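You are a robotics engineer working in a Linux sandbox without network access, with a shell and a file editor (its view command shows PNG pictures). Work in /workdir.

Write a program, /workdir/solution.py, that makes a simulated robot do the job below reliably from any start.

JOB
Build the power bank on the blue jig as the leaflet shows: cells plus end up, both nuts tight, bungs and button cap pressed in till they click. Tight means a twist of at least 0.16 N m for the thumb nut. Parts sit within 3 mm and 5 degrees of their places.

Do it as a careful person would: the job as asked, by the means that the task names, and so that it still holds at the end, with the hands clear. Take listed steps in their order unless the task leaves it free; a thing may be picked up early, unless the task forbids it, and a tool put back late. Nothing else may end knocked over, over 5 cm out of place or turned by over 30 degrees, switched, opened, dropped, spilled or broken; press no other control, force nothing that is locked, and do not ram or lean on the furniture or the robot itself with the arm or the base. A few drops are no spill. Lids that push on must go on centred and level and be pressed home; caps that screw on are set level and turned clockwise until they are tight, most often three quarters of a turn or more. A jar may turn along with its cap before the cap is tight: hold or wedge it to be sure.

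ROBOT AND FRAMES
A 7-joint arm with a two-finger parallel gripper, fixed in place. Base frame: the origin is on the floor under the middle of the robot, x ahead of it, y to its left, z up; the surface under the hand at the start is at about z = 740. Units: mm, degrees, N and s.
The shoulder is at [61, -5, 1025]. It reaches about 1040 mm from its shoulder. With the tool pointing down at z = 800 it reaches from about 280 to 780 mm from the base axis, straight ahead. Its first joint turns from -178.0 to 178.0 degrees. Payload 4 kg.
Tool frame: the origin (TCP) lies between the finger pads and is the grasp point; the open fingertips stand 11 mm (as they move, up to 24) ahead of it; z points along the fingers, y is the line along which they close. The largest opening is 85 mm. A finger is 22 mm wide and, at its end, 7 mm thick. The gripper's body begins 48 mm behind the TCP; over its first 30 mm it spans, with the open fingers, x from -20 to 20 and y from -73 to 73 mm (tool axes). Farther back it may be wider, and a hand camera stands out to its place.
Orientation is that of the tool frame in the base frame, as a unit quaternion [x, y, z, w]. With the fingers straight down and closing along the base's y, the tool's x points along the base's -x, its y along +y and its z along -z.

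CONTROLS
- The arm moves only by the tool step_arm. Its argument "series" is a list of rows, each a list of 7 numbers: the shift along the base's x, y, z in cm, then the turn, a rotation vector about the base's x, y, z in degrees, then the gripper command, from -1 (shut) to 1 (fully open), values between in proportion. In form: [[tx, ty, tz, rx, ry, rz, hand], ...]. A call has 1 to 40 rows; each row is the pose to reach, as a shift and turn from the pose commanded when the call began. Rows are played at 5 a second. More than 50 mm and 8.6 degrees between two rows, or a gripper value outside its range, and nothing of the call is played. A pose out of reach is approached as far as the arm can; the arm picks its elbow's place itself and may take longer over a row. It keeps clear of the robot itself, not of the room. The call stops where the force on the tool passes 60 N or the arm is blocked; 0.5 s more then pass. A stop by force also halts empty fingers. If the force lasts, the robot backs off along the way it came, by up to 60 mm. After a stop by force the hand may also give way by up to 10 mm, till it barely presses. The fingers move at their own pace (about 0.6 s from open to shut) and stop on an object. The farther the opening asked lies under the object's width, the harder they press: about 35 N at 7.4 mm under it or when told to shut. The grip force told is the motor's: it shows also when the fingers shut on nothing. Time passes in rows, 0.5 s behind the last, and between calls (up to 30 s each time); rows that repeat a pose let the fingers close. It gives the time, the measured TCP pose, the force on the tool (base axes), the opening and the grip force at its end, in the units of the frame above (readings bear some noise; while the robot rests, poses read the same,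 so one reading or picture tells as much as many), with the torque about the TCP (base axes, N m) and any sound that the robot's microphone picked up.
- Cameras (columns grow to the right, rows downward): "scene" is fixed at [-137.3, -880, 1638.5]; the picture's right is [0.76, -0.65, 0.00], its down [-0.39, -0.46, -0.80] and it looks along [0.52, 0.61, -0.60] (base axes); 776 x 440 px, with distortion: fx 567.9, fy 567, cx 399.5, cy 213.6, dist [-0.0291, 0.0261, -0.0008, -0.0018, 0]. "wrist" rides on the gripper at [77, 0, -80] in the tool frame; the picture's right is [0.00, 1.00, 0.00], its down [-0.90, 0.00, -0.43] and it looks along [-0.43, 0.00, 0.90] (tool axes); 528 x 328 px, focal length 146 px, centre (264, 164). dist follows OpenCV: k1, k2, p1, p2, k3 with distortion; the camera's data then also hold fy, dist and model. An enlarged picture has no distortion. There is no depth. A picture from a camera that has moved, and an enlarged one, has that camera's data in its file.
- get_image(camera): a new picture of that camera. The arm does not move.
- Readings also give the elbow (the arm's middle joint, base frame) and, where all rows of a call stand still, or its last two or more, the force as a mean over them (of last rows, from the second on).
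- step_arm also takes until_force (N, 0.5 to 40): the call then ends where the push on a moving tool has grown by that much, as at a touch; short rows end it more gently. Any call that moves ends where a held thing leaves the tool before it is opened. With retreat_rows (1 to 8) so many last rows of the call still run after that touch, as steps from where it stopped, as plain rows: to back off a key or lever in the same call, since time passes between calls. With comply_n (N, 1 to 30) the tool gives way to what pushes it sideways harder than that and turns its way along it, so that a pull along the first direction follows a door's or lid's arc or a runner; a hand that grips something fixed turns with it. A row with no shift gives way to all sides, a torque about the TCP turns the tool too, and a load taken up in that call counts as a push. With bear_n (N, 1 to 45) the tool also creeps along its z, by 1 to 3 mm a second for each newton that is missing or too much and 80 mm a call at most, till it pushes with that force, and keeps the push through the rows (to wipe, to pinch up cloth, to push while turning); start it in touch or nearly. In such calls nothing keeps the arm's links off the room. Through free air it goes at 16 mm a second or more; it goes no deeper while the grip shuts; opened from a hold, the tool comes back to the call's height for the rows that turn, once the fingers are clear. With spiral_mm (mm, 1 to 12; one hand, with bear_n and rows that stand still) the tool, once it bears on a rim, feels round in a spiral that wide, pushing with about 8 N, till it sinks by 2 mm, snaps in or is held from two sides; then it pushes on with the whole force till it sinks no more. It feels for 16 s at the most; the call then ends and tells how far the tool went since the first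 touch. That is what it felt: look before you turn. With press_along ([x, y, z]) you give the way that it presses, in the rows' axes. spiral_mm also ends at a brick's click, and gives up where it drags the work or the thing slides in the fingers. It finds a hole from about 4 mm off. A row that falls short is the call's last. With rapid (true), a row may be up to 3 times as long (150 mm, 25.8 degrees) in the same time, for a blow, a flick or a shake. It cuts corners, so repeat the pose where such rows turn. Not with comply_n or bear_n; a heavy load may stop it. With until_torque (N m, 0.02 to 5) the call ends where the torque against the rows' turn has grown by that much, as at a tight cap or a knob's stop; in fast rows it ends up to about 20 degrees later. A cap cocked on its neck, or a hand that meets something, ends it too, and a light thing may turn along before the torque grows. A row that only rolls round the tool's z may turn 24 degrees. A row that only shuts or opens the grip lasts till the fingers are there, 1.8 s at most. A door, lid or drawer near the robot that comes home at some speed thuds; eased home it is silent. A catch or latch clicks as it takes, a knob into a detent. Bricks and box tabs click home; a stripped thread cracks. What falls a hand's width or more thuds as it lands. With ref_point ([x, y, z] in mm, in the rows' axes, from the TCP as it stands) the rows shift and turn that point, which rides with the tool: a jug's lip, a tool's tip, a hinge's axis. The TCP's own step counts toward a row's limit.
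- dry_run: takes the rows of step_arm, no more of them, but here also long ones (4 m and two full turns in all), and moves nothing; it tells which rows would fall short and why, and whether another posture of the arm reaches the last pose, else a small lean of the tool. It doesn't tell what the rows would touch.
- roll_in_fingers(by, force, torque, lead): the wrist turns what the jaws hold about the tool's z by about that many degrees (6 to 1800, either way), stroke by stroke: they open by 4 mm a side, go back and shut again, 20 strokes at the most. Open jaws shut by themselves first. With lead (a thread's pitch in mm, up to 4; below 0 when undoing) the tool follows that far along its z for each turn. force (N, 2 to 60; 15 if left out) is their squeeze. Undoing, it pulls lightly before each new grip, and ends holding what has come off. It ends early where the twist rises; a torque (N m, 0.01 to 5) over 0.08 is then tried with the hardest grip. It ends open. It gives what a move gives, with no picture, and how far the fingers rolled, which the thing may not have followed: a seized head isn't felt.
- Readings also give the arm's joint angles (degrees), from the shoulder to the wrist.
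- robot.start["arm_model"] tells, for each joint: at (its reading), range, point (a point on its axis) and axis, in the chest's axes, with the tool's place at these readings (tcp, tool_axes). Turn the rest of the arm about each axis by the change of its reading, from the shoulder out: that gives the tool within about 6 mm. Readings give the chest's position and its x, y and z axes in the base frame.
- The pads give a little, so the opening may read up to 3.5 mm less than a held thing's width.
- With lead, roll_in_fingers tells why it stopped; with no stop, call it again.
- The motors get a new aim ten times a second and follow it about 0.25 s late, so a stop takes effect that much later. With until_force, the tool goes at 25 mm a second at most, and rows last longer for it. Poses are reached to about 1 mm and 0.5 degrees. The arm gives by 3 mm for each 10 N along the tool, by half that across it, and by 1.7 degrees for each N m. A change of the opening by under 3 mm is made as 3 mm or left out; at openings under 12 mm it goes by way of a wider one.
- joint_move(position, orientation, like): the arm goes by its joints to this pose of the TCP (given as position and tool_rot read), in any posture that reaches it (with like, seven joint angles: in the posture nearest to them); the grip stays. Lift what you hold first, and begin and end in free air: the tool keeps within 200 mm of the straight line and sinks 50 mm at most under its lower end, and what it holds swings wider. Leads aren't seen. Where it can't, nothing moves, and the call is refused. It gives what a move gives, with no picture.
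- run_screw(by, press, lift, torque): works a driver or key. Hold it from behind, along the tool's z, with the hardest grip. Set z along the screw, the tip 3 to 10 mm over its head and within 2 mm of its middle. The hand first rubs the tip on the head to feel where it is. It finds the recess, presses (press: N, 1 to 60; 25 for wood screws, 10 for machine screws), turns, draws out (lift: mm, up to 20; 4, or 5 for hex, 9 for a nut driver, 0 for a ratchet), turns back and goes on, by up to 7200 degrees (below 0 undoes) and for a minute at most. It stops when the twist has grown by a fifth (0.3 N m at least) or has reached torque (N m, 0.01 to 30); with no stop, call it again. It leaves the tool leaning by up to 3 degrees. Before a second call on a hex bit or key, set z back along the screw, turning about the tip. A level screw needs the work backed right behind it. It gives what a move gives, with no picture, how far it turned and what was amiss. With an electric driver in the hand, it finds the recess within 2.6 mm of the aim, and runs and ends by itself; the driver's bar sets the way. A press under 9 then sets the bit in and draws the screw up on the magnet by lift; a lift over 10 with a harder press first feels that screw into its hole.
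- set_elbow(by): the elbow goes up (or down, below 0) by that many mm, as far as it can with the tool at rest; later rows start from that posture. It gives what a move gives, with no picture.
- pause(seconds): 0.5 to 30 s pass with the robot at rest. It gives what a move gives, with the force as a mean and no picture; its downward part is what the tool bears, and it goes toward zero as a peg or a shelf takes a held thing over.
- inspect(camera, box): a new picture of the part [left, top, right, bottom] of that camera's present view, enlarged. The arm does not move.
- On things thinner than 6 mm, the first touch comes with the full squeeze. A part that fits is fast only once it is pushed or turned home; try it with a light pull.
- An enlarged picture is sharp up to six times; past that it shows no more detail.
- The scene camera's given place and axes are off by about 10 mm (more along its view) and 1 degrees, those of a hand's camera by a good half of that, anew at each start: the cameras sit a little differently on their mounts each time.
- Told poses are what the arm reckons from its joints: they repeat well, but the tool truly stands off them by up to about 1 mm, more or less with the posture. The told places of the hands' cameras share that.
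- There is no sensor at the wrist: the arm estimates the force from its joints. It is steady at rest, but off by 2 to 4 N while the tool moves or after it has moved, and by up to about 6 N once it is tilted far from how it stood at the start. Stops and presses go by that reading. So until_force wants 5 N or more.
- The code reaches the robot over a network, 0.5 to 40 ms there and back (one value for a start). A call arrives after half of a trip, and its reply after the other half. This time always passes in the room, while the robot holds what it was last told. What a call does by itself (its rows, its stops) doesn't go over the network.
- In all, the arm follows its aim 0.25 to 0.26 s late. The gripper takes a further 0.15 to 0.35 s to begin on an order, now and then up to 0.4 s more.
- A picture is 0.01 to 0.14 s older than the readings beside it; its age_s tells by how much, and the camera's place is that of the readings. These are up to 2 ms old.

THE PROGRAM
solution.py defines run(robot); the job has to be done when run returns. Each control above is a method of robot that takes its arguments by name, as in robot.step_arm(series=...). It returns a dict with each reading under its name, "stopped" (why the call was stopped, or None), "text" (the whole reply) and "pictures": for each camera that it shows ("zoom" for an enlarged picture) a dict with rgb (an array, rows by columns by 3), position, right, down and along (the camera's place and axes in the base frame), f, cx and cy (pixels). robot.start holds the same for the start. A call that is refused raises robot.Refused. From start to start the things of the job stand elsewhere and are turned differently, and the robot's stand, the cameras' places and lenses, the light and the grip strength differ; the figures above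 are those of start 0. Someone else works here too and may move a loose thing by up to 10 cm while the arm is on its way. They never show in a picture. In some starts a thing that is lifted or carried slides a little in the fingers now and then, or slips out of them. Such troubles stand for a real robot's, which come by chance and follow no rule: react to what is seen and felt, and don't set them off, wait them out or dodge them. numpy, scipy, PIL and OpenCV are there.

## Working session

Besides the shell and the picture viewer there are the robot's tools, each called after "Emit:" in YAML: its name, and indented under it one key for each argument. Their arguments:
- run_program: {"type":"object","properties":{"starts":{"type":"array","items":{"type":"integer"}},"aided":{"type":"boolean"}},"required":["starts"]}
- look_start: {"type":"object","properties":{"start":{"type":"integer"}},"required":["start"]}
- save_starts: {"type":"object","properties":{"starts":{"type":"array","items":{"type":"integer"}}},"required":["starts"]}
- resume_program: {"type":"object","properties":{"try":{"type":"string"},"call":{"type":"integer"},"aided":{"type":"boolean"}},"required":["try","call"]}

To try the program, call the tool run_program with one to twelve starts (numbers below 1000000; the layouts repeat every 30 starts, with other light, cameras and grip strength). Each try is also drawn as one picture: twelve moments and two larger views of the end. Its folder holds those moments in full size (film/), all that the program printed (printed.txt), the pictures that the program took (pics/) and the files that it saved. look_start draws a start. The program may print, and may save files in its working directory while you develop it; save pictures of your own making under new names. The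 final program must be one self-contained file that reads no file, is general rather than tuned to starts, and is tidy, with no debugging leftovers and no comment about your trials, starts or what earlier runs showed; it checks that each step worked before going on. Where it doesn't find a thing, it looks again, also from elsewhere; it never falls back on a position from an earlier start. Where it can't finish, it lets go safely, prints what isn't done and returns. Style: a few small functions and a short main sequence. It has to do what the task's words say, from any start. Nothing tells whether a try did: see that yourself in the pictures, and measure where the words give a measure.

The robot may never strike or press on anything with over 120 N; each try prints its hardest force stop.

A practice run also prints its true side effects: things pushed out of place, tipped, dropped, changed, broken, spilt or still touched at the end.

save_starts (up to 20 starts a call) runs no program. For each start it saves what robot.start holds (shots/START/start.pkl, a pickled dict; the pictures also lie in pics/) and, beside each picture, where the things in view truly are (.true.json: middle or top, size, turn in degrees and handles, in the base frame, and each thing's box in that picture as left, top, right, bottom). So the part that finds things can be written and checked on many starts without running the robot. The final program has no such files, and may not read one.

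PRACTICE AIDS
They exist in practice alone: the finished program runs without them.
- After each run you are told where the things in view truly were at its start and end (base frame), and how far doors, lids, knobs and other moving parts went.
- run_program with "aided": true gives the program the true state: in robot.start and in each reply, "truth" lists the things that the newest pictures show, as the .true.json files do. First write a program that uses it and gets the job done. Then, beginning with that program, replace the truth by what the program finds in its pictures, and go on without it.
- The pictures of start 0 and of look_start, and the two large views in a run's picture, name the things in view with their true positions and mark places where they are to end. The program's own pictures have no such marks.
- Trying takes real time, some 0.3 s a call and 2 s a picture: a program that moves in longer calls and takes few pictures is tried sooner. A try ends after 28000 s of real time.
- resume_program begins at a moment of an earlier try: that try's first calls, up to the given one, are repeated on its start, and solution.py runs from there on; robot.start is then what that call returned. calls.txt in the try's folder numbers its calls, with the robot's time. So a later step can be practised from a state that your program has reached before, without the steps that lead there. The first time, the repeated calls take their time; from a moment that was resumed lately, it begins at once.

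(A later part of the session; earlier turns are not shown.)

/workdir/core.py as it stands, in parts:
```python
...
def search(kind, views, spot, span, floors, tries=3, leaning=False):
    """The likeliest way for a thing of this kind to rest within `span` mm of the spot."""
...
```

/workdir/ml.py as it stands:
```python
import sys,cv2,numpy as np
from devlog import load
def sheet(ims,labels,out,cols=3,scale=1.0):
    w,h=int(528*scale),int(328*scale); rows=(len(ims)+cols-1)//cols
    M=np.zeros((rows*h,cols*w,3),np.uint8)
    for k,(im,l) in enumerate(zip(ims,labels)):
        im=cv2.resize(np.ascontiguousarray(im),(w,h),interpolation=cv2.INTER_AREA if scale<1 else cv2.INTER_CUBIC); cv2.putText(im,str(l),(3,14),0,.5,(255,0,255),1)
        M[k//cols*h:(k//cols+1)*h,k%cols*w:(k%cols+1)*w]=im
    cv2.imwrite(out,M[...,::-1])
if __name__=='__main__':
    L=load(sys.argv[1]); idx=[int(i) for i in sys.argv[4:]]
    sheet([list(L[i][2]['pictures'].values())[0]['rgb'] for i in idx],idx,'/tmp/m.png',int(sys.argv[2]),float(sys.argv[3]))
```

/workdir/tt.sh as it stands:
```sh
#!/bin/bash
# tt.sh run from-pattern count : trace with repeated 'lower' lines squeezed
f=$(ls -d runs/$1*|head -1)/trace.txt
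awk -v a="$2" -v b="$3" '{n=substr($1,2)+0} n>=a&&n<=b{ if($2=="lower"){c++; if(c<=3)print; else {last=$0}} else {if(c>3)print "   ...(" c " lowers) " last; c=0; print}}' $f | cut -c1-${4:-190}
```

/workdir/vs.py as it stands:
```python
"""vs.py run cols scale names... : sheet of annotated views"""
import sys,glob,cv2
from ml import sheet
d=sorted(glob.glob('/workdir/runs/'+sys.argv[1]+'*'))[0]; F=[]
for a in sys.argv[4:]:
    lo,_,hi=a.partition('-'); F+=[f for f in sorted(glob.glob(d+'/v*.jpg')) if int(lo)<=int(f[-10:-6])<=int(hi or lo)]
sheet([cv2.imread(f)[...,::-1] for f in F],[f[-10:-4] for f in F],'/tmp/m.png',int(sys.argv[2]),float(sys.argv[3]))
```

Emit:
run_program:
  starts: [30,31,32,34,35,38,39,40,41,42,45,47]

```text
start 30: the program ran to its end; ended at 2287 s after 939 calls; force stops 0; side effects: none; picture: runs/024_start30/film.png
truly, at the start (base frame, mm): cell cradle middle [664.0, 197.0, 800.0], turned 82.0 degrees; round cell middle [382.0, 340.0, 772.0], turned -86.0 degrees; round cell middle [500.0, 301.0, 780.0], turned -44.0 degrees; round cell middle [415.0, 104.0, 772.0], turned -63.0 degrees; round cell middle [707.0, 442.0, 772.0], turned 127.0 degrees; round cell middle [611.0, 250.0, 772.0], turned 109.0 degrees; round cell middle [648.0, 33.0, 772.0], turned 83.0 degrees; brass pillar middle [681.0, 88.0, 763.0], turned -151.0 degrees; nylon spacer middle [453.0, -226.0, 744.0], turned 102.0 degrees; brass pillar middle [550.0, 344.0, 771.0], turned 15.0 degrees; nylon spacer middle [473.0, -243.0, 746.0], turned -87.0 degrees; contact bar middle [523.0, -220.0, 760.0], turned -90.0 degrees; booster board middle [588.0, -220.0, 762.0], turned -90.0 degrees; case sleeve middle [755.0, 313.0, 785.0], turned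 -90.0 degrees; port lid middle [653.0, -220.0, 760.0], turned -90.0 degrees; thumb nut middle [750.0, -232.0, 746.0], turned 7.0 degrees
truly, at the end (base frame, mm): cell cradle middle [546.0, 5.0, 812.0], turned 90.0 degrees; round cell middle [547.0, -26.0, 789.0], turned -46.0 degrees; round cell middle [547.0, -6.0, 789.0], turned 2.0 degrees; round cell middle [546.0, -48.0, 789.0], turned 9.0 degrees; round cell middle [547.0, 58.0, 789.0], turned -174.0 degrees; round cell middle [546.0, 37.0, 789.0], turned -175.0 degrees; round cell middle [547.0, 16.0, 789.0], turned -27.0 degrees; brass pillar middle [547.0, 74.0, 799.0], turned -68.0 degrees; nylon spacer middle [546.0, -64.0, 836.0], turned 108.0 degrees; brass pillar middle [546.0, -64.0, 799.0], turned -63.0 degrees; nylon spacer middle [546.0, 74.0, 836.0], turned -11.0 degrees; contact bar middle [547.0, 5.0, 827.0], turned 90.0 degrees; booster board middle [564.0, -180.0, 755.0], turned -47.0 degrees; case sleeve middle [755.0, 313.0, 785.0], turned -90.0 degrees; port lid middle [653.0, -220.0, 760.0], turned -90.0 degrees; thumb nut middle [750.0, -232.0, 746.0], turned 7.0 degrees
cradle: injected: the held thing left the tool; trying again
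pillar: injected: the held thing left the tool; trying again
contact bar: injected: the held thing left the tool; trying again
spacer: injected: the held thing left the tool; trying again
board: injected: the held thing left the tool; trying again
Not done: a board could not be built in
real time 3181 cpu 737 MB 371 calls 939 pics 295

start 31: the program ran to its end; ended at 2196 s after 894 calls; force stops 0; side effects: none; picture: runs/024_start31/film.png
truly, at the start (base frame, mm): cell cradle middle [595.0, 326.0, 800.0], turned -69.0 degrees; round cell middle [324.0, 345.0, 772.0], turned 18.0 degrees; round cell middle [401.0, 237.0, 780.0], turned -54.0 degrees; round cell middle [541.0, 196.0, 772.0], turned -17.0 degrees; round cell middle [741.0, 426.0, 772.0], turned 172.0 degrees; round cell middle [450.0, 224.0, 780.0], turned 96.0 degrees; round cell middle [633.0, 42.0, 772.0], turned 130.0 degrees; brass pillar middle [456.0, 73.0, 763.0], turned 29.0 degrees; nylon spacer middle [375.0, -290.0, 744.0], turned -144.0 degrees; brass pillar middle [523.0, 437.0, 763.0], turned -101.0 degrees; nylon spacer middle [444.0, -437.0, 744.0], turned 73.0 degrees; contact bar middle [459.0, -154.0, 760.0], turned -89.0 degrees; booster board middle [524.0, -152.0, 762.0], turned -89.0 degrees; case sleeve middle [750.0, 245.0, 785.0], turned -104.0 degrees; port lid middle [589.0, -151.0, 760.0], turned -89.0 degrees; thumb nut middle [429.0, -267.0, 754.0], turned -120.0 degrees
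truly, at the end (base frame, mm): cell cradle middle [546.0, 55.0, 812.0], turned -90.0 degrees; case sleeve middle [547.0, 56.0, 807.0], turned -90.0 degrees; dust bung middle [372.0, -303.0, 746.0], turned -44.0 degrees; dust bung middle [481.0, -424.0, 749.0], turned -105.0 degrees; kit board middle [528.0, -217.0, 749.0], turned -89.0 degrees; headset box middle [511.0, -815.0, 756.0], turned -87.0 degrees; mains adapter box middle [421.0, -815.0, 758.0], turned -87.0 degrees
cradle: injected: the held thing left the tool; trying again
cell: injected: the held thing left the tool; trying again
cell: stopped in row 7: the held thing left the tool; trying again
board: injected: the held thing left the tool; trying again
thumb nut: injected: the held thing left the tool; trying again
button cap: stopped in row 13: the held thing left the tool; trying again
bung: injected: the held thing left the tool; trying again
Not done: a bung could not be built in
real time 3158 cpu 296 MB 359 calls 895 pics 264

start 32: the program ran to its end; ended at 4389 s after 1865 calls; force stops 0; side effects: none; picture: runs/024_start32/film.png
truly, at the start (base frame, mm): cell cradle middle [565.0, 562.0, 800.0], turned -24.0 degrees; round cell middle [410.0, 442.0, 772.0], turned 140.0 degrees; round cell middle [511.0, 380.0, 780.0], turned -40.0 degrees; round cell middle [328.0, 186.0, 772.0], turned 6.0 degrees; round cell middle [561.0, 430.0, 780.0], turned 60.0 degrees; round cell middle [561.0, 380.0, 780.0], turned 110.0 degrees; round cell middle [742.0, 184.0, 772.0], turned -113.0 degrees; brass pillar middle [664.0, 51.0, 763.0], turned 77.0 degrees; brass pillar middle [774.0, 510.0, 763.0], turned -83.0 degrees; contact bar middle [523.0, -120.0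, 760.0], turned -90.0 degrees; booster board middle [588.0, -120.0, 762.0], turned -90.0 degrees; case sleeve middle [698.0, 391.0, 785.0], turned -99.0 degrees; port lid middle [653.0, -120.0, 760.0], turned -90.0 degrees; thumb nut middle [440.0, -18.0, 746.0], turned 83.0 degrees; thumb nut middle [702.0, -307.0, 751.0], turned 158.0 degrees; dust bung middle [648.0, -383.0, 746.0], turned 0.0 degrees
truly, at the end (base frame, mm): cell cradle middle [546.0, 104.0, 812.0], turned -90.0 degrees; case sleeve middle [546.0, 104.0, 807.0], turned -90.0 degrees; port lid middle [547.0, 104.0, 857.0], turned 90.0 degrees; thumb nut middle [546.0, 35.0, 867.0], turned 57.0 degrees; thumb nut middle [546.0, 173.0, 867.0], turned 168.0 degrees; dust bung middle [648.0, -383.0, 746.0], turned 0.0 degrees; dust bung middle [563.0, -390.0, 746.0], turned -136.0 degrees; button cap middle [367.0, -119.0, 748.0], turned 14.0 degrees; kit board middle [597.0, -157.0, 749.0], turned -87.0 degrees; leaflet middle [879.0, -9.0, 873.0], turned -92.0 degrees; cell stand middle [536.0, 355.0, 751.0], turned -90.0 degrees
cradle: injected: the held thing left the tool; trying again
cell: injected: the held thing left the tool; trying again
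cell: stopped in row 1: the held thing left the tool; trying again
cell: injected: the held thing left the tool; trying again
cell: stopped in row 7: the held thing left the tool; trying again
pillar: the part did not go in; trying again
contact bar: injected: the held thing left the tool; trying again
sleeve: injected: the held thing left the tool; trying again
lid: injected: the held thing left the tool; trying again
thumb nut: stopped in row 17: the held thing left the tool; trying again
thumb nut: the nut did not get tight; trying again
thumb nut: there is no way to get at the thumb nut; trying again
thumb nut: there is no way to get at the thumb nut; trying again
dev time limit
real time 6001 cpu 765 MB 435 calls 1866 pics 656

start 34: the program ran to its end; ended at 1784 s after 795 calls; force stops 0; side effects: none; picture: runs/024_start34/film.png
truly, at the start (base frame, mm): cell cradle middle [428.0, 481.0, 800.0], turned 93.0 degrees; round cell middle [417.0, 328.0, 772.0], turned -154.0 degrees; round cell middle [450.0, 279.0, 772.0], turned 113.0 degrees; round cell middle [390.0, 48.0, 772.0], turned -147.0 degrees; round cell middle [566.0, 448.0, 772.0], turned 54.0 degrees; round cell middle [610.0, 268.0, 772.0], turned 37.0 degrees; round cell middle [656.0, 67.0, 772.0], turned -82.0 degrees; brass pillar middle [451.0, 84.0, 763.0], turned -166.0 degrees; nylon spacer middle [400.0, -288.0, 744.0], turned -28.0 degrees; brass pillar middle [635.0, 16.0, 763.0], turned -38.0 degrees; nylon spacer middle [495.0, -274.0, 752.0], turned -114.0 degrees; contact bar middle [523.0, -169.0, 760.0], turned -90.0 degrees; booster board middle [588.0, -170.0, 762.0], turned -90.0 degrees; case sleeve middle [678.0, 300.0, 785.0], turned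 85.0 degrees; port lid middle [653.0, -170.0, 760.0], turned -90.0 degrees; thumb nut middle [752.0, -177.0, 746.0], turned -122.0 degrees
truly, at the end (base frame, mm): cell cradle middle [546.0, 55.0, 812.0], turned 90.0 degrees; case sleeve middle [546.0, 55.0, 807.0], turned -90.0 degrees; port lid middle [546.0, 55.0, 857.0], turned 90.0 degrees; thumb nut middle [547.0, 124.0, 867.0], turned -121.0 degrees; thumb nut middle [546.0, -14.0, 867.0], turned -131.0 degrees; dust bung middle [546.0, 87.0, 862.0], turned -90.0 degrees; dust bung middle [546.0, 23.0, 862.0], turned 90.0 degrees; button cap middle [546.0, 55.0, 862.0], turned 6.0 degrees; cell stand middle [536.0, 305.0, 751.0], turned -90.0 degrees; leaflet middle [897.0, 47.0, 873.0], turned -86.0 degrees; kit board middle [591.0, -235.0, 749.0], turned -90.0 degrees
cell: the part did not go in; trying again
cell: injected: the held thing left the tool; trying again
cell: stopped in row 17: the held thing left the tool; trying again
contact bar: injected: the held thing left the tool; trying again
board: injected: the held thing left the tool; trying again
sleeve: injected: the held thing left the tool; trying again
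thumb nut: injected: the held thing left the tool; trying again
bung: injected: the held thing left the tool; trying again
Done.
real time 2791 cpu 173 MB 361 calls 796 pics 209

start 35: the program ran to its end; ended at 2556 s after 984 calls; force stops 0; side effects: none; picture: runs/024_start35/film.png
truly, at the start (base frame, mm): cell cradle middle [664.0, 209.0, 800.0], turned -28.0 degrees; round cell middle [556.0, 402.0, 772.0], turned 49.0 degrees; round cell middle [430.0, 268.0, 780.0], turned -49.0 degrees; round cell middle [422.0, 219.0, 780.0], turned 1.0 degrees; round cell middle [678.0, 422.0, 772.0], turned 144.0 degrees; round cell middle [479.0, 260.0, 780.0], turned 101.0 degrees; round cell middle [715.0, -12.0, 772.0], turned -114.0 degrees; brass pillar middle [408.0, 384.0, 763.0], turned -166.0 degrees; nylon spacer middle [625.0, -358.0, 752.0], turned -33.0 degrees; brass pillar middle [566.0, 367.0, 763.0], turned -171.0 degrees; contact bar middle [528.0, -208.0, 760.0], turned -89.0 degrees; booster board middle [593.0, -207.0, 762.0], turned -89.0 degrees; case sleeve middle [828.0, 360.0, 785.0], turned -131.0 degrees; port lid middle [658.0, -207.0, 760.0], turned -89.0 degrees; thumb nut middle [636.0, -63.0, 746.0], turned 52.0 degrees; thumb nut middle [699.0, -318.0, 754.0], turned -56.0 degrees
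truly, at the end (base frame, mm): cell cradle middle [545.0, 4.0, 812.0], turned -90.0 degrees; case sleeve middle [546.0, 4.0, 807.0], turned -90.0 degrees; port lid middle [545.0, 4.0, 857.0], turned -90.0 degrees; thumb nut middle [545.0, -65.0, 867.0], turned 13.0 degrees; thumb nut middle [545.0, 74.0, 867.0], turned 71.0 degrees; dust bung middle [456.0, -501.0, 746.0], turned -116.0 degrees; dust bung middle [432.0, -65.0, 746.0], turned -128.0 degrees; button cap middle [432.0, -283.0, 748.0], turned 77.0 degrees; leaflet middle [896.0, -79.0, 873.0], turned -89.0 degrees; cell stand middle [451.0, 240.0, 751.0], turned -99.0 degrees; kit board middle [597.0, -272.0, 749.0], turned -89.0 degrees
cradle: injected: the held thing left the tool; trying again
spacer: injected: the held thing left the tool; trying again
board: injected: the held thing left the tool; trying again
sleeve: injected: the held thing left the tool; trying again
lid: injected: the held thing left the tool; trying again
thumb nut: injected: the held thing left the tool; trying again
thumb nut: the nut did not get tight; trying again
thumb nut: the thumb nut has moved; trying again
thumb nut: the thumb nut was not gripped; trying again
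Not done: a thumb nut could not be built in
real time 3556 cpu 379 MB 372 calls 983 pics 353

start 38: the program ran to its end; ended at 1144 s after 742 calls; force stops 0; side effects: none; picture: runs/024_start38/film.png
truly, at the start (base frame, mm): cell cradle middle [666.0, 458.0, 800.0], turned -73.0 degrees; round cell middle [383.0, 439.0, 772.0], turned 170.0 degrees; round cell middle [316.0, 422.0, 772.0], turned -49.0 degrees; round cell middle [511.0, 430.0, 780.0], turned 10.0 degrees; round cell middle [430.0, 597.0, 772.0], turned 63.0 degrees; round cell middle [596.0, 479.0, 772.0], turned -21.0 degrees; round cell middle [682.0, 304.0, 772.0], turned -5.0 degrees; brass pillar middle [385.0, 177.0, 763.0], turned 163.0 degrees; nylon spacer middle [345.0, 1.0, 744.0], turned -173.0 degrees; brass pillar middle [439.0, 476.0, 763.0], turned 38.0 degrees; nylon spacer middle [392.0, -201.0, 744.0], turned -18.0 degrees; contact bar middle [523.0, -20.0, 760.0], turned -90.0 degrees; booster board middle [588.0, -20.0, 762.0], turned -90.0 degrees; case sleeve middle [802.0, 568.0, 785.0], turned 39.0 degrees; port lid middle [653.0, -20.0, 760.0], turned -90.0 degrees; thumb nut middle [625.0, 255.0, 746.0], turned -158.0 degrees
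truly, at the end (base frame, mm): cell cradle middle [546.0, 183.0, 817.0], turned 90.0 degrees; round cell middle [459.0, 296.0, 749.0], turned 107.0 degrees; round cell middle [425.0, -261.0, 772.0], turned 24.0 degrees; round cell middle [511.0, 430.0, 780.0], turned 10.0 degrees; round cell middle [430.0, 597.0, 772.0], turned 63.0 degrees; round cell middle [596.0, 479.0, 772.0], turned -21.0 degrees; round cell middle [682.0, 304.0, 772.0], turned -5.0 degrees; nylon spacer middle [345.0, 1.0, 744.0], turned -173.0 degrees; brass pillar middle [467.0, 489.0, 746.0], turned 141.0 degrees; nylon spacer middle [392.0, -201.0, 744.0], turned -18.0 degrees; booster board middle [588.0, -20.0, 762.0], turned -90.0 degrees; case sleeve middle [802.0, 568.0, 785.0], turned 39.0 degrees; port lid middle [653.0, -20.0, 760.0], turned -90.0 degrees; thumb nut middle [625.0, 255.0, 746.0], turned -158.0 degrees; thumb nut middle [771.0, -88.0, 746.0], turned -65.0 degrees; dust bung middle [416.0, 5.0, 746.0], turned 2.0 degrees
cradle: injected: the held thing left the tool; trying again
cradle: the cradle has moved; trying again
cell: injected: the held thing left the tool; trying again
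cell: the part did not go in; trying again
cell: the part did not go in; trying again
cell: the part did not go in; trying again
cell: the part did not go in; trying again
cell: the part did not go in; trying again
dev trouble limit
real time 1527 cpu 103 MB 373 calls 743 pics 89

start 39: the program ran to its end; ended at 1897 s after 763 calls; force stops 0; side effects: none; picture: runs/024_start39/film.png
truly, at the start (base frame, mm): cell cradle middle [703.0, 99.0, 800.0], turned 106.0 degrees; round cell middle [458.0, 486.0, 772.0], turned 124.0 degrees; round cell middle [335.0, 371.0, 772.0], turned -143.0 degrees; round cell middle [452.0, 343.0, 772.0], turned 3.0 degrees; round cell middle [638.0, 508.0, 772.0], turned 166.0 degrees; round cell middle [572.0, 389.0, 780.0], turned 115.0 degrees; round cell middle [734.0, 250.0, 772.0], turned 26.0 degrees; brass pillar middle [434.0, 104.0, 763.0], turned 37.0 degrees; nylon spacer middle [434.0, -253.0, 744.0], turned -29.0 degrees; brass pillar middle [441.0, 193.0, 763.0], turned 73.0 degrees; nylon spacer middle [335.0, -92.0, 744.0], turned 77.0 degrees; contact bar middle [523.0, -120.0, 760.0], turned -90.0 degrees; booster board middle [588.0, -120.0, 762.0], turned -90.0 degrees; case sleeve middle [813.0, 410.0, 785.0], turned -160.0 degrees; port lid middle [653.0, -120.0, 760.0], turned -90.0 degrees; thumb nut middle [785.0, -255.0, 746.0], turned -144.0 degrees
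truly, at the end (base frame, mm): cell cradle middle [546.0, 105.0, 812.0], turned -90.0 degrees; round cell middle [546.0, 94.0, 789.0], turned 165.0 degrees; round cell middle [546.0, 53.0, 789.0], turned -107.0 degrees; round cell middle [547.0, 73.0, 789.0], turned 57.0 degrees; round cell middle [546.0, 157.0, 789.0], turned -149.0 degrees; round cell middle [547.0, 115.0, 789.0], turned 150.0 degrees; round cell middle [546.0, 136.0, 789.0], turned -2.0 degrees; brass pillar middle [546.0, 36.0, 799.0], turned -75.0 degrees; nylon spacer middle [545.0, 174.0, 836.0], turned 24.0 degrees; brass pillar middle [546.0, 174.0, 799.0], turned 139.0 degrees; nylon spacer middle [546.0, 36.0, 836.0], turned 136.0 degrees; contact bar middle [547.0, 105.0, 827.0], turned 90.0 degrees; booster board middle [612.0, -17.0, 758.0], turned -69.0 degrees; case sleeve middle [813.0, 410.0, 785.0], turned -160.0 degrees; port lid middle [350.0, 445.0, 744.0], turned 57.0 degrees; thumb nut middle [785.0, -255.0, 746.0], turned -144.0 degrees
cell: injected: the held thing left the tool; trying again
contact bar: injected: the held thing left the tool; trying again
spacer: injected: the held thing left the tool; trying again
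board: injected: the held thing left the tool; trying again
Not done: a board could not be built in
real time 2710 cpu 720 MB 385 calls 764 pics 263

start 40: the program ran to its end; ended at 2724 s after 1223 calls; force stops 0; side effects: none; picture: runs/024_start40/film.png
truly, at the start (base frame, mm): cell cradle middle [653.0, 296.0, 800.0], turned -95.0 degrees; round cell middle [292.0, 490.0, 772.0], turned 111.0 degrees; round cell middle [372.0, 338.0, 772.0], turned -78.0 degrees; round cell middle [511.0, 380.0, 780.0], turned 10.0 degrees; round cell middle [659.0, 578.0, 772.0], turned -11.0 degrees; round cell middle [561.0, 430.0, 780.0], turned 110.0 degrees; round cell middle [716.0, 314.0, 772.0], turned 90.0 degrees; brass pillar middle [348.0, 229.0, 763.0], turned 47.0 degrees; nylon spacer middle [765.0, -47.0, 744.0], turned 166.0 degrees; brass pillar middle [453.0, 413.0, 763.0], turned 108.0 degrees; nylon spacer middle [396.0, 130.0, 744.0], turned 178.0 degrees; contact bar middle [523.0, -70.0, 760.0], turned -90.0 degrees; booster board middle [588.0, -70.0, 762.0], turned -90.0 degrees; case sleeve middle [755.0, 527.0, 785.0], turned 57.0 degrees; port lid middle [653.0, -70.0, 760.0], turned -90.0 degrees; thumb nut middle [830.0, -121.0, 746.0], turned 137.0 degrees
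truly, at the end (base frame, mm): cell cradle middle [547.0, 155.0, 812.0], turned 90.0 degrees; case sleeve middle [547.0, 155.0, 807.0], turned 90.0 degrees; port lid middle [547.0, 155.0, 857.0], turned 90.0 degrees; thumb nut middle [547.0, 224.0, 867.0], turned 76.0 degrees; thumb nut middle [547.0, 86.0, 867.0], turned 93.0 degrees; dust bung middle [547.0, 123.0, 862.0], turned -91.0 degrees; dust bung middle [547.0, 187.0, 862.0], turned -90.0 degrees; button cap middle [547.0, 155.0, 862.0], turned 45.0 degrees; cell stand middle [536.0, 405.0, 751.0], turned -90.0 degrees; leaflet middle [890.0, 195.0, 873.0], turned -92.0 degrees; kit board middle [591.0, -135.0, 749.0], turned -90.0 degrees
cradle: injected: the held thing left the tool; trying again
cell: injected: the held thing left the tool; trying again
cell: injected: the held thing left the tool; trying again
cell: the fingers met something by the cell; trying again
cell: injected: the held thing left the tool; trying again
cell: injected: the held thing left the tool; trying again
pillar: injected: the held thing left the tool; trying again
contact bar: injected: the held thing left the tool; trying again
board: injected: the held thing left the tool; trying again
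sleeve: stopped in row 11: the held thing left the tool; trying again
lid: injected: the held thing left the tool; trying again
thumb nut: injected: the held thing left the tool; trying again
button cap: injected: the held thing left the tool; trying again
Done.
real time 3719 cpu 284 MB 371 calls 1224 pics 329

start 41: the program ran to its end; ended at 614 s after 307 calls; force stops 0; side effects: none; picture: runs/024_start41/film.png
truly, at the start (base frame, mm): cell cradle middle [344.0, 346.0, 800.0], turned 60.0 degrees; round cell middle [630.0, 493.0, 772.0], turned -82.0 degrees; round cell middle [511.0, 480.0, 780.0], turned -40.0 degrees; round cell middle [457.0, 250.0, 772.0], turned 25.0 degrees; round cell middle [535.0, 625.0, 772.0], turned -152.0 degrees; round cell middle [561.0, 480.0, 780.0], turned 110.0 degrees; round cell middle [688.0, 225.0, 772.0], turned -61.0 degrees; brass pillar middle [418.0, 184.0, 763.0], turned -162.0 degrees; nylon spacer middle [730.0, -80.0, 744.0], turned 79.0 degrees; brass pillar middle [461.0, 328.0, 763.0], turned 115.0 degrees; nylon spacer middle [742.0, -282.0, 744.0], turned 30.0 degrees; contact bar middle [523.0, -20.0, 760.0], turned -90.0 degrees; booster board middle [588.0, -20.0, 762.0], turned -90.0 degrees; case sleeve middle [695.0, 533.0, 785.0], turned 98.0 degrees; port lid middle [653.0, -20.0, 760.0], turned -90.0 degrees; thumb nut middle [775.0, -51.0, 746.0], turned -77.0 degrees
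truly, at the end (base frame, mm): cell cradle middle [547.0, 205.0, 812.0], turned 90.0 degrees; round cell middle [547.0, 236.0, 789.0], turned -28.0 degrees; round cell middle [547.0, 173.0, 789.0], turned -2.0 degrees; round cell middle [547.0, 153.0, 789.0], turned 82.0 degrees; round cell middle [547.0, 256.0, 789.0], turned -122.0 degrees; round cell middle [547.0, 215.0, 789.0], turned 151.0 degrees; round cell middle [546.0, 194.0, 789.0], turned 6.0 degrees; brass pillar middle [546.0, 136.0, 799.0], turned 87.0 degrees; nylon spacer middle [730.0, -80.0, 744.0], turned 79.0 degrees; brass pillar middle [544.0, 339.0, 746.0], turned -118.0 degrees; nylon spacer middle [742.0, -282.0, 744.0], turned 30.0 degrees; contact bar middle [523.0, -20.0, 760.0], turned -90.0 degrees; booster board middle [588.0, -20.0, 762.0], turned -90.0 degrees; case sleeve middle [695.0, 533.0, 785.0], turned 98.0 degrees; port lid middle [653.0, -20.0, 760.0], turned -90.0 degrees; thumb nut middle [775.0, -51.0, 746.0], turned -77.0 degrees
cradle: injected: the held thing left the tool; trying again
pillar: injected: the held thing left the tool; trying again
pillar: there is no way to get at the pillar; trying again
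pillar: there is no way to get at the pillar; trying again
pillar: there is no way to get at the pillar; trying again
pillar: there is no way to get at the pillar; trying again
pillar: there is no way to get at the pillar; trying again
dev trouble limit
real time 1055 cpu 159 MB 362 calls 308 pics 104

start 42: the program ran to its end; ended at 2052 s after 877 calls; force stops 0; side effects: none; picture: runs/024_start42/film.png
truly, at the start (base frame, mm): cell cradle middle [458.0, 552.0, 800.0], turned 149.0 degrees; round cell middle [428.0, 432.0, 772.0], turned 48.0 degrees; round cell middle [524.0, 381.0, 780.0], turned -42.0 degrees; round cell middle [469.0, 201.0, 772.0], turned -146.0 degrees; round cell middle [803.0, 427.0, 772.0], turned -83.0 degrees; round cell middle [574.0, 380.0, 780.0], turned 108.0 degrees; round cell middle [728.0, 261.0, 772.0], turned -93.0 degrees; brass pillar middle [603.0, 103.0, 763.0], turned 7.0 degrees; nylon spacer middle [785.0, -305.0, 744.0], turned -127.0 degrees; brass pillar middle [646.0, 463.0, 763.0], turned 155.0 degrees; nylon spacer middle [344.0, -122.0, 744.0], turned -127.0 degrees; contact bar middle [523.0, -120.0, 760.0], turned -90.0 degrees; booster board middle [588.0, -120.0, 762.0], turned -90.0 degrees; case sleeve middle [683.0, 139.0, 785.0], turned 123.0 degrees; port lid middle [653.0, -120.0, 760.0], turned -90.0 degrees; thumb nut middle [415.0, 85.0, 746.0], turned -52.0 degrees
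truly, at the end (base frame, mm): cell cradle middle [546.0, 105.0, 812.0], turned 90.0 degrees; case sleeve middle [547.0, 105.0, 807.0], turned -90.0 degrees; port lid middle [547.0, 105.0, 857.0], turned 90.0 degrees; thumb nut middle [546.0, 36.0, 867.0], turned -117.0 degrees; thumb nut middle [546.0, 174.0, 867.0], turned -140.0 degrees; dust bung middle [547.0, 73.0, 862.0], turned 90.0 degrees; dust bung middle [547.0, 137.0, 862.0], turned 90.0 degrees; button cap middle [547.0, 105.0, 862.0], turned 30.0 degrees; cell stand middle [548.0, 356.0, 751.0], turned -92.0 degrees; leaflet middle [896.0, 164.0, 873.0], turned -92.0 degrees; kit board middle [591.0, -185.0, 749.0], turned -90.0 degrees
cradle: injected: the held thing left the tool; trying again
cell: injected: the held thing left the tool; trying again
contact bar: injected: the held thing left the tool; trying again
thumb nut: injected: the held thing left the tool; trying again
Done.
real time 3082 cpu 291 MB 381 calls 878 pics 257

start 45: the program ran to its end; ended at 1332 s after 654 calls; force stops 0; side effects: none; picture: runs/024_start45/film.png
truly, at the start (base frame, mm): cell cradle middle [645.0, 287.0, 800.0], turned 99.0 degrees; round cell middle [548.0, 585.0, 772.0], turned 7.0 degrees; round cell middle [385.0, 348.0, 772.0], turned -135.0 degrees; round cell middle [393.0, 296.0, 772.0], turned -51.0 degrees; round cell middle [721.0, 559.0, 772.0], turned -66.0 degrees; round cell middle [570.0, 422.0, 780.0], turned 109.0 degrees; round cell middle [697.0, 112.0, 772.0], turned -179.0 degrees; brass pillar middle [750.0, 270.0, 763.0], turned -66.0 degrees; nylon spacer middle [344.0, 118.0, 744.0], turned 125.0 degrees; brass pillar middle [378.0, 441.0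, 763.0], turned -144.0 degrees; nylon spacer middle [709.0, 53.0, 744.0], turned -31.0 degrees; contact bar middle [523.0, -70.0, 760.0], turned -90.0 degrees; booster board middle [588.0, -70.0, 762.0], turned -90.0 degrees; case sleeve middle [753.0, 481.0, 785.0], turned -166.0 degrees; port lid middle [653.0, -70.0, 760.0], turned -90.0 degrees; thumb nut middle [374.0, -213.0, 746.0], turned -162.0 degrees
truly, at the end (base frame, mm): cell cradle middle [547.0, 155.0, 812.0], turned 90.0 degrees; round cell middle [547.0, 186.0, 789.0], turned -79.0 degrees; round cell middle [547.0, 123.0, 789.0], turned -94.0 degrees; round cell middle [546.0, 102.0, 789.0], turned -3.0 degrees; round cell middle [547.0, 207.0, 789.0], turned 17.0 degrees; round cell middle [547.0, 165.0, 789.0], turned -178.0 degrees; round cell middle [547.0, 144.0, 789.0], turned -97.0 degrees; brass pillar middle [547.0, 223.0, 799.0], turned -2.0 degrees; nylon spacer middle [479.0, 95.0, 746.0], turned 75.0 degrees; brass pillar middle [547.0, 86.0, 799.0], turned 5.0 degrees; nylon spacer middle [709.0, 53.0, 744.0], turned -31.0 degrees; contact bar middle [547.0, 154.0, 827.0], turned -90.0 degrees; booster board middle [588.0, -70.0, 762.0], turned -90.0 degrees; case sleeve middle [364.0, -72.0, 785.0], turned -104.0 degrees; port lid middle [653.0, -70.0, 760.0], turned -90.0 degrees; thumb nut middle [374.0, -213.0, 746.0], turned -162.0 degrees
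cradle: injected: the held thing left the tool; trying again
cell: injected: the held thing left the tool; trying again
cell: injected: the held thing left the tool; trying again
cell: injected: the held thing left the tool; trying again
pillar: stopped in row 4: the held thing left the tool; trying again
pillar: the pillar has moved; trying again
contact bar: injected: the held thing left the tool; trying again
spacer: injected: the held thing left the tool; trying again
spacer: there is no way to get at the spacer; trying again
spacer: there is no way to get at the spacer; trying again
spacer: there is no way to get at the spacer; trying again
spacer: there is no way to get at the spacer; trying again
spacer: there is no way to get at the spacer; trying again
dev trouble limit
real time 1757 cpu 259 MB 363 calls 655 pics 206

start 47: the program ran to its end; ended at 3040 s after 1376 calls; force stops 0; side effects: none; picture: runs/024_start47/film.png
truly, at the start (base frame, mm): cell cradle middle [646.0, 48.0, 800.0], turned 103.0 degrees; round cell middle [378.0, 219.0, 772.0], turned -86.0 degrees; round cell middle [437.0, 279.0, 772.0], turned -106.0 degrees; round cell middle [423.0, 66.0, 772.0], turned 134.0 degrees; round cell middle [468.0, 392.0, 772.0], turned -102.0 degrees; round cell middle [561.0, 280.0, 780.0], turned 110.0 degrees; round cell middle [758.0, 57.0, 772.0], turned -150.0 degrees; brass pillar middle [689.0, -68.0, 763.0], turned 83.0 degrees; nylon spacer middle [421.0, -126.0, 744.0], turned -165.0 degrees; brass pillar middle [635.0, 262.0, 763.0], turned 146.0 degrees; nylon spacer middle [403.0, -96.0, 744.0], turned 164.0 degrees; contact bar middle [523.0, -220.0, 760.0], turned -90.0 degrees; booster board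 middle [588.0, -220.0, 762.0], turned -90.0 degrees; case sleeve middle [781.0, 386.0, 785.0], turned -129.0 degrees; port lid middle [653.0, -220.0, 760.0], turned -90.0 degrees; thumb nut middle [725.0, -206.0, 746.0], turned -57.0 degrees
truly, at the end (base frame, mm): cell cradle middle [546.0, 5.0, 812.0], turned 90.0 degrees; case sleeve middle [547.0, 5.0, 807.0], turned -90.0 degrees; port lid middle [547.0, 5.0, 857.0], turned 90.0 degrees; thumb nut middle [547.0, -64.0, 867.0], turned -86.0 degrees; thumb nut middle [546.0, 74.0, 867.0], turned -4.0 degrees; dust bung middle [547.0, -27.0, 862.0], turned 90.0 degrees; dust bung middle [423.0, 267.0, 748.0], turned -144.0 degrees; button cap middle [547.0, 5.0, 862.0], turned -103.0 degrees; cell stand middle [536.0, 255.0, 751.0], turned -90.0 degrees
cradle: injected: the held thing left the tool; trying again
cell: injected: the held thing left the tool; trying again
cell: stopped in row 4: the held thing left the tool; trying again
cell: stopped in row 4: the held thing left the tool; trying again
cell: injected: the held thing left the tool; trying again
pillar: injected: the held thing left the tool; trying again
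pillar: injected: the held thing left the tool; trying again
contact bar: injected: the held thing left the tool; trying again
thumb nut: stopped in row 14: the held thing left the tool; trying again
thumb nut: there is no way to get at the thumb nut; trying again
bung: injected: the held thing left the tool; trying again
bung: injected: the held thing left the tool; trying again
bung: stopped in row 18: the held thing left the tool; trying again
bung: stopped in row 13: the held thing left the tool; trying again
Not done: a bung could not be built in
real time 4162 cpu 401 MB 373 calls 1377 pics 408
```

```bash
cd /workdir; ./tt.sh 024_start38 50 135 230; ls runs/024_start38/film
```

```text
[55] stock jig(546.2,204.4,745.8 y90.0 t0.0 s0.75) leaflet(786.3,70.1,767.1 y93.7 t0.9 s0.47) tray(591.5,-84.2,745.2 y-90.2 t0.1 s0.51) rack(536.1,454.7,751.2 y90.0 t0.4 s0.62) sleeve(801.9,567.7,785.6 y38.9 t0.2 s0.78) bar(522.7,
[55] checkpoint 55
[55] ===== cradle 0
[56] astray [-4.8, 59.9, -55.1, 61.2, 47.6, 63.9, -5.5] [16.59, 48.98, 0.0, 62.57, -6.39, 54.53, 23.59] [0.28, -0.17, -0.16]
[65] measure cradle(665.8,458.3,752.3 y106.6 t0.2 s0.73) cradle(665.8,458.3,752.3 y106.6 t0.2 s0.72)
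[65] plan 8.89 26 [11, 11] drop 0 tool z [-0.2, 0.68, -0.71] [0.0, 0.71, -0.71] held [-12.85, -0.0, 64.96]
[68] hover cradle(666.1,458.2,752.2 y106.5 t0.1 s0.73) [0.24, -0.13, -0.06]
[70] lower [0] end [0.19, -0.29, -0.27] False [3.5, -0.5, 1.0] [-0.12, 0.22, 0.48] 36.7
[71] grip 25.8 29.8 [3.9, -1.1, 2.4]
[74] INJECT [579.0, 274.9, 927.8] 16.7
[75] TROUBLE injected: the held thing left the tool
[82] measure cradle(580.7,334.9,774.1 y104.9 t0.4 s0.41) cradle(580.7,334.9,774.1 y104.9 t0.4 s0.41)
[82] plan 1.93 26 [11, 11] drop 0 tool z [0.01, -0.0, -1.0] [0.0, -0.0, -1.0] held [-19.0, -0.0, 37.17]
[85] hover cradle(582.7,336.6,774.1 y105.1 t0.4 s0.21) [1.95, 1.7, -0.0]
[86] TROUBLE the cradle has moved
[93] measure cradle(580.8,343.0,774.2 y104.0 t0.3 s0.39) cradle(580.8,343.0,774.2 y104.0 t0.3 s0.38)
[99] around cradle(575.6,363.4,774.2 y104.1 t0.2 s0.45)
[105] measure cradle(575.7,363.7,774.1 y104.1 t0.3 s0.46) cradle(575.7,363.7,774.1 y104.0 t0.5 s0.46)
[105] plan 2.18 26 [11, 11] drop 0 tool z [-0.0, -0.0, -1.0] [0.0, -0.0, -1.0] held [-21.0, -0.0, 37.17]
[108] hover cradle(575.8,363.6,774.1 y104.0 t0.3 s0.31) [0.11, -0.13, 0.0]
[110] lower [0] end [-0.63, -0.01, -0.38] False [0.3, 0.4, -0.3] [-0.13, 0.1, -0.09] 36.4
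[111] grip 25.8 29.7 [-0.1, 0.4, -0.1]
[115] held 0.41 shift [-0.21, -0.02, -0.3] turn [-0.0, -0.03, -0.0] 25.8
[115] held 0.41 shift [-0.09, -0.03, -0.48] turn [-0.0, -0.2, -0.0] 25.8
[115] guide jig(545.8,204.7,745.8 y90.0 t0.0 s0.68) [-0.31, 0.24, 0.01]
[117] lower [9, -3] end [-0.07, 0.48, 2.77] True [0.3, 0.0, 2.2] [-0.12, 0.23, -0.05] 25.8
[120] confirm cradle(546.4,204.3,763.8 y90.4 t0.0 s0.29) [0.28, -0.15, 0.02]
[132] cradle cradle(546.6,204.7,763.8 y89.6 t0.0 s0.46) [0.22, -0.49, 12.01, 1.0]
[132] checkpoint 132
[132] ===== cell -52.5
00_0s.png
01_37s.png
02_64s.png
03_136s.png
04_208s.png
05_293s.png
06_370s.png
07_509s.png
08_697s.png
09_903s.png
10_1002s.png
11_1144s.png
```

```bash
cd /workdir && rm -f /tmp/m.png; python vs.py 024_start38 4 0.6 82 105 115 120
```

```text
(no output)
```

View /tmp/m.png

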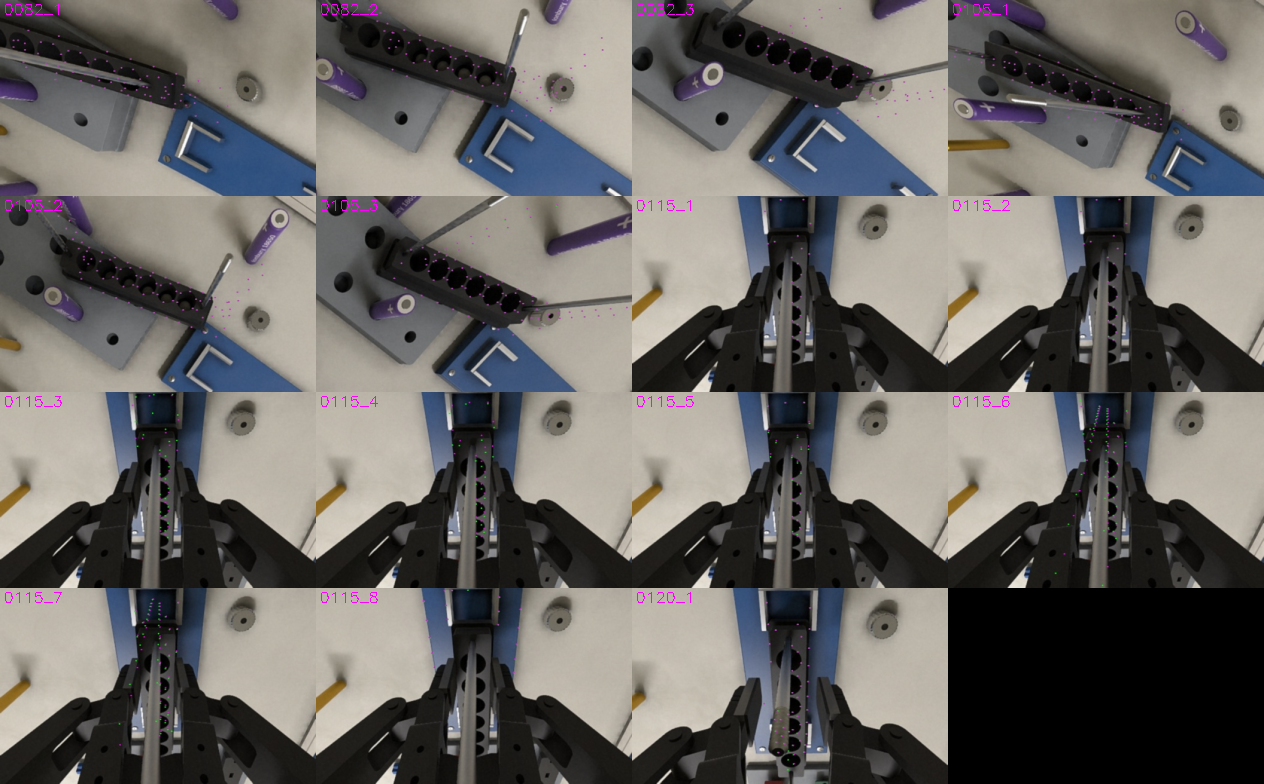

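```bash
cd /workdir && cat > st.py <<'E'
"""Statistics from traces."""
import glob,sys,re,collections,numpy as np
A=collections.defaultdict(list)
for d in sorted(sum((glob.glob('runs/'+a+'_*') for a in sys.argv[1:]),[])):
    kind=None; last=None; drop=0
    for l in open(d+'/trace.txt'):
        w=l.split()
        if w[1]=='=====': kind=w[-2]
        if w[1]=='plan': drop=float(w[w.index('drop')+1])
        if w[1]=='lower': last=float(l.split('end [')[1].split(']')[0].split(',')[2])-drop
        if w[1]=='confirm': A['confirm',kind].append(float(re.search(r' s([\d.]+)\)',l)[1])); A['end',kind].append(last)
        if w[1]=='hover': A['hover',w[2].split('(')[0]].append(float(re.search(r' s([\d.]+)\)',l)[1]))
        if w[1]=='guide': A['guide',kind].append(float(re.search(r' s([\d.]+)\)',l)[1]))
for k in sorted(A):
    a=np.sort(A[k]); print(*k,len(a),a[:4].round(2),np.median(a).round(2),a[-3:].round(2))
E
python st.py 024 022
```

```text
confirm bar 18 [0.63 0.64 0.64 0.65] 0.7 [0.75 0.76 0.78]
confirm board 14 [0.4  0.44 0.45 0.46] 0.48 [0.5  0.5  0.53]
confirm bung 15 [0.71 0.71 0.72 0.73] 0.74 [0.76 0.84 0.85]
confirm cap 11 [0.64 0.7  0.71 0.72] 0.73 [0.74 0.74 0.74]
confirm cell 119 [0.43 0.44 0.45 0.46] 0.6 [0.72 0.73 0.78]
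confirm cradle 21 [0.29 0.43 0.46 0.47] 0.53 [0.6  0.62 0.63]
confirm lid 13 [0.43 0.43 0.47 0.47] 0.5 [0.55 0.56 0.56]
confirm nut 24 [0.57 0.58 0.58 0.6 ] 0.64 [0.69 0.71 0.73]
confirm pillar 37 [0.37 0.38 0.4  0.42] 0.46 [0.56 0.57 0.65]
confirm sleeve 13 [0.55 0.56 0.56 0.56] 0.59 [0.64 0.65 0.74]
confirm spacer 32 [0.44 0.55 0.58 0.58] 0.63 [0.71 0.75 0.8 ]
end bar 18 [-0.55 -0.33 -0.21 -0.09] 0.18 [0.64 0.7  0.89]
end board 14 [-1.01 -0.93 -0.79 -0.77] -0.52 [0.06 0.44 0.59]
end bung 15 [5.46 5.69 5.7  5.84] 5.98 [6.32 6.37 7.4 ]
end cap 11 [0.04 0.05 0.21 0.21] 0.24 [5.7 8.5 8.5]
end cell 119 [-0.92 -0.78 -0.64 -0.6 ] -0.01 [0.7  0.8  2.88]
end cradle 21 [-0.25 -0.07 -0.02  0.05] 0.42 [0.94 1.09 2.77]
end lid 13 [-0.24 -0.01 -0.01 -0.  ] 0.13 [0.42 0.55 0.9 ]
end nut 24 [3.82 3.84 4.29 4.33] 4.97 [5.26 5.46 5.99]
end pillar 37 [-0.29 -0.24 -0.14  0.02] 0.41 [0.92 1.21 2.43]
end sleeve 13 [-1.1  -0.98 -0.93 -0.77] -0.45 [-0.23  2.76  2.99]
end spacer 32 [-0.22 -0.12  0.1   0.34] 0.63 [1.06 1.08 1.27]
guide bar 18 [0.38 0.4  0.43 0.44] 0.54 [0.62 0.63 0.64]
guide board 14 [0.34 0.36 0.39 0.42] 0.46 [0.51 0.53 0.55]
guide bung 15 [0.36 0.37 0.38 0.41] 0.45 [0.5  0.52 0.56]
guide cap 11 [0.61 0.62 0.68 0.68] 0.69 [0.72 0.73 0.73]
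guide cell 125 [0.2  0.24 0.26 0.27] 0.49 [0.58 0.58 0.63]
guide cradle 21 [0.36 0.56 0.57 0.58] 0.63 [0.71 0.72 0.75]
guide lid 13 [0.55 0.58 0.67 0.68] 0.72 [0.77 0.81 0.81]
guide nut 26 [0.34 0.4  0.42 0.44] 0.56 [0.61 0.62 0.62]
guide pillar 38 [0.22 0.28 0.29 0.3 ] 0.44 [0.56 0.59 0.64]
guide sleeve 13 [0.29 0.29 0.29 0.29] 0.29 [0.67 0.69 0.71]
guide spacer 32 [0.37 0.39 0.44 0.44] 0.48 [0.62 0.64 0.64]
hover bar 30 [0.71 0.71 0.73 0.74] 0.77 [0.81 0.81 0.81]
hover board 21 [0.56 0.62 0.64 0.64] 0.7 [0.74 0.74 0.76]
hover bung 55 [0.62 0.63 0.67 0.72] 0.79 [0.85 0.85 0.86]
hover cap 20 [0.57 0.6  0.62 0.63] 0.64 [0.66 0.67 0.67]
hover cell 174 [0.37 0.4  0.44 0.46] 0.61 [0.73 0.73 0.75]
hover cradle 42 [0.21 0.31 0.45 0.49] 0.64 [0.79 0.79 0.82]
hover lid 17 [0.53 0.54 0.55 0.59] 0.65 [0.7  0.71 0.72]
hover nut 45 [0.23 0.29 0.55 0.57] 0.65 [0.69 0.69 0.7 ]
hover pillar 62 [0.07 0.53 0.63 0.66] 0.77 [0.81 0.82 0.83]
hover sleeve 25 [0.37 0.38 0.56 0.56] 0.59 [0.66 0.67 0.74]
hover spacer 38 [0.32 0.4  0.44 0.48] 0.58 [0.68 0.7  0.74]
```

```bash
cd /workdir && for s in 30 39; do grep -A14 -m1 'INJECT' <(sed -n '/===== board/,$p' runs/024_start$s/trace.txt) | cut -c1-170; echo; done; sed -n '/===== board/,$p' runs/024_start39/trace.txt | grep -v vote| cut -c1-130 | tail -30
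```

```text
[625] INJECT [563.0, -87.3, 913.9] 14.8
[626] TROUBLE injected: the held thing left the tool
[632] measure board(568.5,-95.1,840.4 y-162.8 t130.0 s0.12) board(567.9,-105.2,860.9 y-172.3 t105.6 s0.13)
[632] vote -0.22
[638] around board(561.7,-182.5,756.7 y132.9 t129.7 s0.55)
[645] measure board(561.7,-182.7,757.0 y132.8 t128.4 s0.65) board(561.7,-182.6,756.9 y132.7 t128.2 s0.65)
[645] vote 0.71
[647] lower [0] end [0.15, -0.63, 0.11] False [-1.0, -1.0, 1.4] [0.25, -0.06, -0.02] 0.0
[655] measure board(541.8,-161.3,757.0 y132.8 t129.0 s0.32) board(545.6,-165.4,756.9 y132.8 t128.8 s0.34)
[655] vote 0.46
[661] around board(561.8,-182.2,756.7 y132.8 t129.7 s0.56)
[667] measure board(561.8,-182.6,757.0 y132.8 t128.0 s0.67) board(561.8,-182.5,757.0 y132.8 t128.2 s0.66)
[667] vote 0.7
[669] lower [0] end [0.53, 0.15, -0.19] False [-2.1, -0.7, 1.5] [0.21, -0.25, 0.13] 0.0
[677] measure board(545.9,-165.4,757.0 y132.8 t128.6 s0.35) board(549.6,-169.3,757.0 y132.8 t128.5 s0.35)

[429] INJECT [584.6, -88.7, 914.7] 14.8
[430] TROUBLE injected: the held thing left the tool
[436] measure board(584.3,-88.4,740.5 y0.0 t0.0 s0.29) board(584.3,-88.4,740.5 y0.0 t0.0 s0.29)
[436] vote 0.0
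[442] around board(617.4,-91.6,757.3 y-79.1 t128.9 s0.53)
[448] measure board(617.6,-92.4,757.0 y-79.1 t128.3 s0.64) board(617.6,-92.4,757.0 y-79.1 t128.1 s0.64)
[448] vote 0.39
[454] measure lid(653.0,-118.5,760.0 y90.4 t0.1 s0.65) lid(653.0,-118.5,760.0 y90.4 t0.3 s0.65)
[454] plan 2.89 32 [11, 11] drop 0 tool z [-0.0, -0.0, -1.0] [0.0, -0.0, -1.0] held [-66.0, -0.0, 24.72]
[456] hover lid(653.3,-119.1,760.1 y90.4 t0.0 s0.68) [0.27, -0.57, 0.05]
[458] lower [0] end [-0.04, -0.44, -0.36] False [-1.9, -2.2, 1.1] [0.14, -0.3, -0.1] 42.9
[459] grip 31.9 27.4 [-1.9, -2.2, 1.2]
[463] held 0.59 shift [0.18, -0.09, 0.18] turn [-0.0, -0.03, -0.0] 31.9
[463] held 0.59 shift [0.09, -0.1, 0.24] turn [-0.0, -0.09, -0.0] 31.9
[465] lower [1, -6] end [-0.15, -0.31, 0.31] True [-2.1, -0.6, 0.7] [-0.12, -0.35, -0.12] 31.9

[528] lower [0] end [0.59, 0.21, 0.45] False [-1.5, -1.7, -1.9] [0.24, -0.27, -0.03] 0.0
[536] measure board(624.8,-50.2,771.8 y108.9 t179.9 s0.20) board(626.2,-51.1,769.6 y108.8 t158.1 s0.25)
[542] around board(626.1,-62.2,757.2 y-71.1 t129.2 s0.58)
[548] measure board(626.3,-62.3,757.0 y-71.1 t128.3 s0.67) board(626.3,-62.3,757.0 y-71.1 t128.0 s0.67)
[550] lower [0] end [-0.05, -0.34, 0.45] False [-1.4, -1.7, 0.5] [0.15, -0.24, -0.14] 0.0
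[558] measure board(624.2,-52.3,757.4 y-70.8 t128.4 s0.40) board(627.1,-60.8,757.4 y-70.8 t128.1 s0.70)
[560] lower [0] end [-0.22, 0.53, 0.45] False [-1.8, -1.1, 1.7] [0.14, -0.25, -0.1] 0.0
[568] measure board(631.8,-54.4,755.7 y99.3 t179.7 s0.19) board(631.6,-53.9,756.1 y101.3 t141.8 s0.65)
[570] lower [0] end [0.11, 0.14, 0.15] False [-0.4, -0.1, -0.6] [-0.1, -0.09, -0.12] 0.0
[578] measure board(616.9,-9.6,752.7 y-73.0 t129.1 s0.34) board(616.5,-9.7,754.9 y-73.7 t127.6 s0.59)
[580] lower [0] end [0.25, 0.09, -0.12] False [-2.0, -0.2, 0.4] [-0.07, -0.47, -0.05] 0.0
[588] measure board(624.1,-27.4,760.4 y-68.9 t90.2 s0.16) board(626.5,-29.6,760.0 y-68.0 t105.4 s0.28)
[594] around board(622.6,-13.0,757.8 y-65.9 t130.1 s0.20)
[600] measure board(618.0,-5.3,756.4 y-65.2 t129.5 s0.23) board(618.2,-10.7,757.6 y-67.9 t102.3 s0.37)
[600] around board(599.0,49.9,749.4 y-68.7 t130.0 s0.15)
[606] measure board(583.3,61.1,743.5 y114.1 t0.1 s0.20) board(582.8,61.1,743.3 y113.8 t10.3 s0.22)
[637] stock jig(545.3,105.9,745.6 y90.2 t0.0 s0.73) cradle(545.7,105.7,763.7 y90.4 t0.0 s0.71) cell(546.1,53.2,788.9 y90.4 t0.0 s0
[644] measure board(618.4,-5.6,756.6 y-65.2 t129.4 s0.23) board(618.4,-11.6,757.8 y-67.9 t102.0 s0.36)
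[650] measure board(570.6,97.4,759.5 y-66.3 t90.0 s0.17) board(572.2,97.3,759.5 y-65.4 t105.1 s0.22)
[657] measure board(645.8,-91.1,758.3 y-76.8 t130.2 s0.12) board(647.6,-93.9,767.3 y-70.1 t92.0 s0.18)
[687] stock jig(545.3,105.9,745.6 y90.2 t0.0 s0.73) cradle(545.7,105.7,763.7 y90.4 t0.0 s0.71) cell(546.1,53.2,788.9 y90.4 t0.0 s0
[694] measure board(616.7,-12.3,757.3 y-68.0 t90.0 s0.26) board(617.2,-9.1,757.4 y-68.0 t101.9 s0.37)
[696] lower [0] end [0.18, 0.11, -0.02] False [-1.0, -0.8, 0.1] [0.13, -0.2, -0.13] 0.0
[704] measure board(634.0,-42.5,757.2 y-69.4 t129.9 s0.16) board(631.9,-45.1,761.0 y-68.4 t105.7 s0.28)
[705] astray [-70.8, 36.5, -50.5, 80.0, 25.1, 66.7, 15.5] [-42.01, 27.66, -0.0, 81.07, -6.72, 63.42, 39.64] [-0.18, -0.01, 0.02]
[714] around board(621.2,-9.7,749.3 y-70.1 t129.9 s0.23)
[720] measure board(616.6,7.5,749.0 y-65.8 t129.8 s0.21) board(612.9,1.4,756.6 y-68.4 t102.3 s0.35)
[751] stock jig(545.3,105.9,745.6 y90.2 t0.0 s0.73) cradle(545.7,105.7,763.7 y90.4 t0.0 s0.71) cell(546.1,53.2,788.9 y90.4 t0.0 s0
[758] measure board(618.6,-7.5,756.2 y-65.7 t129.2 s0.24) board(617.8,-10.8,757.4 y-68.4 t102.5 s0.37)
[760] lower [0] end [0.1, 0.13, 0.08] False [-0.3, -0.8, 1.8] [0.03, -0.23, -0.06] 0.0
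```

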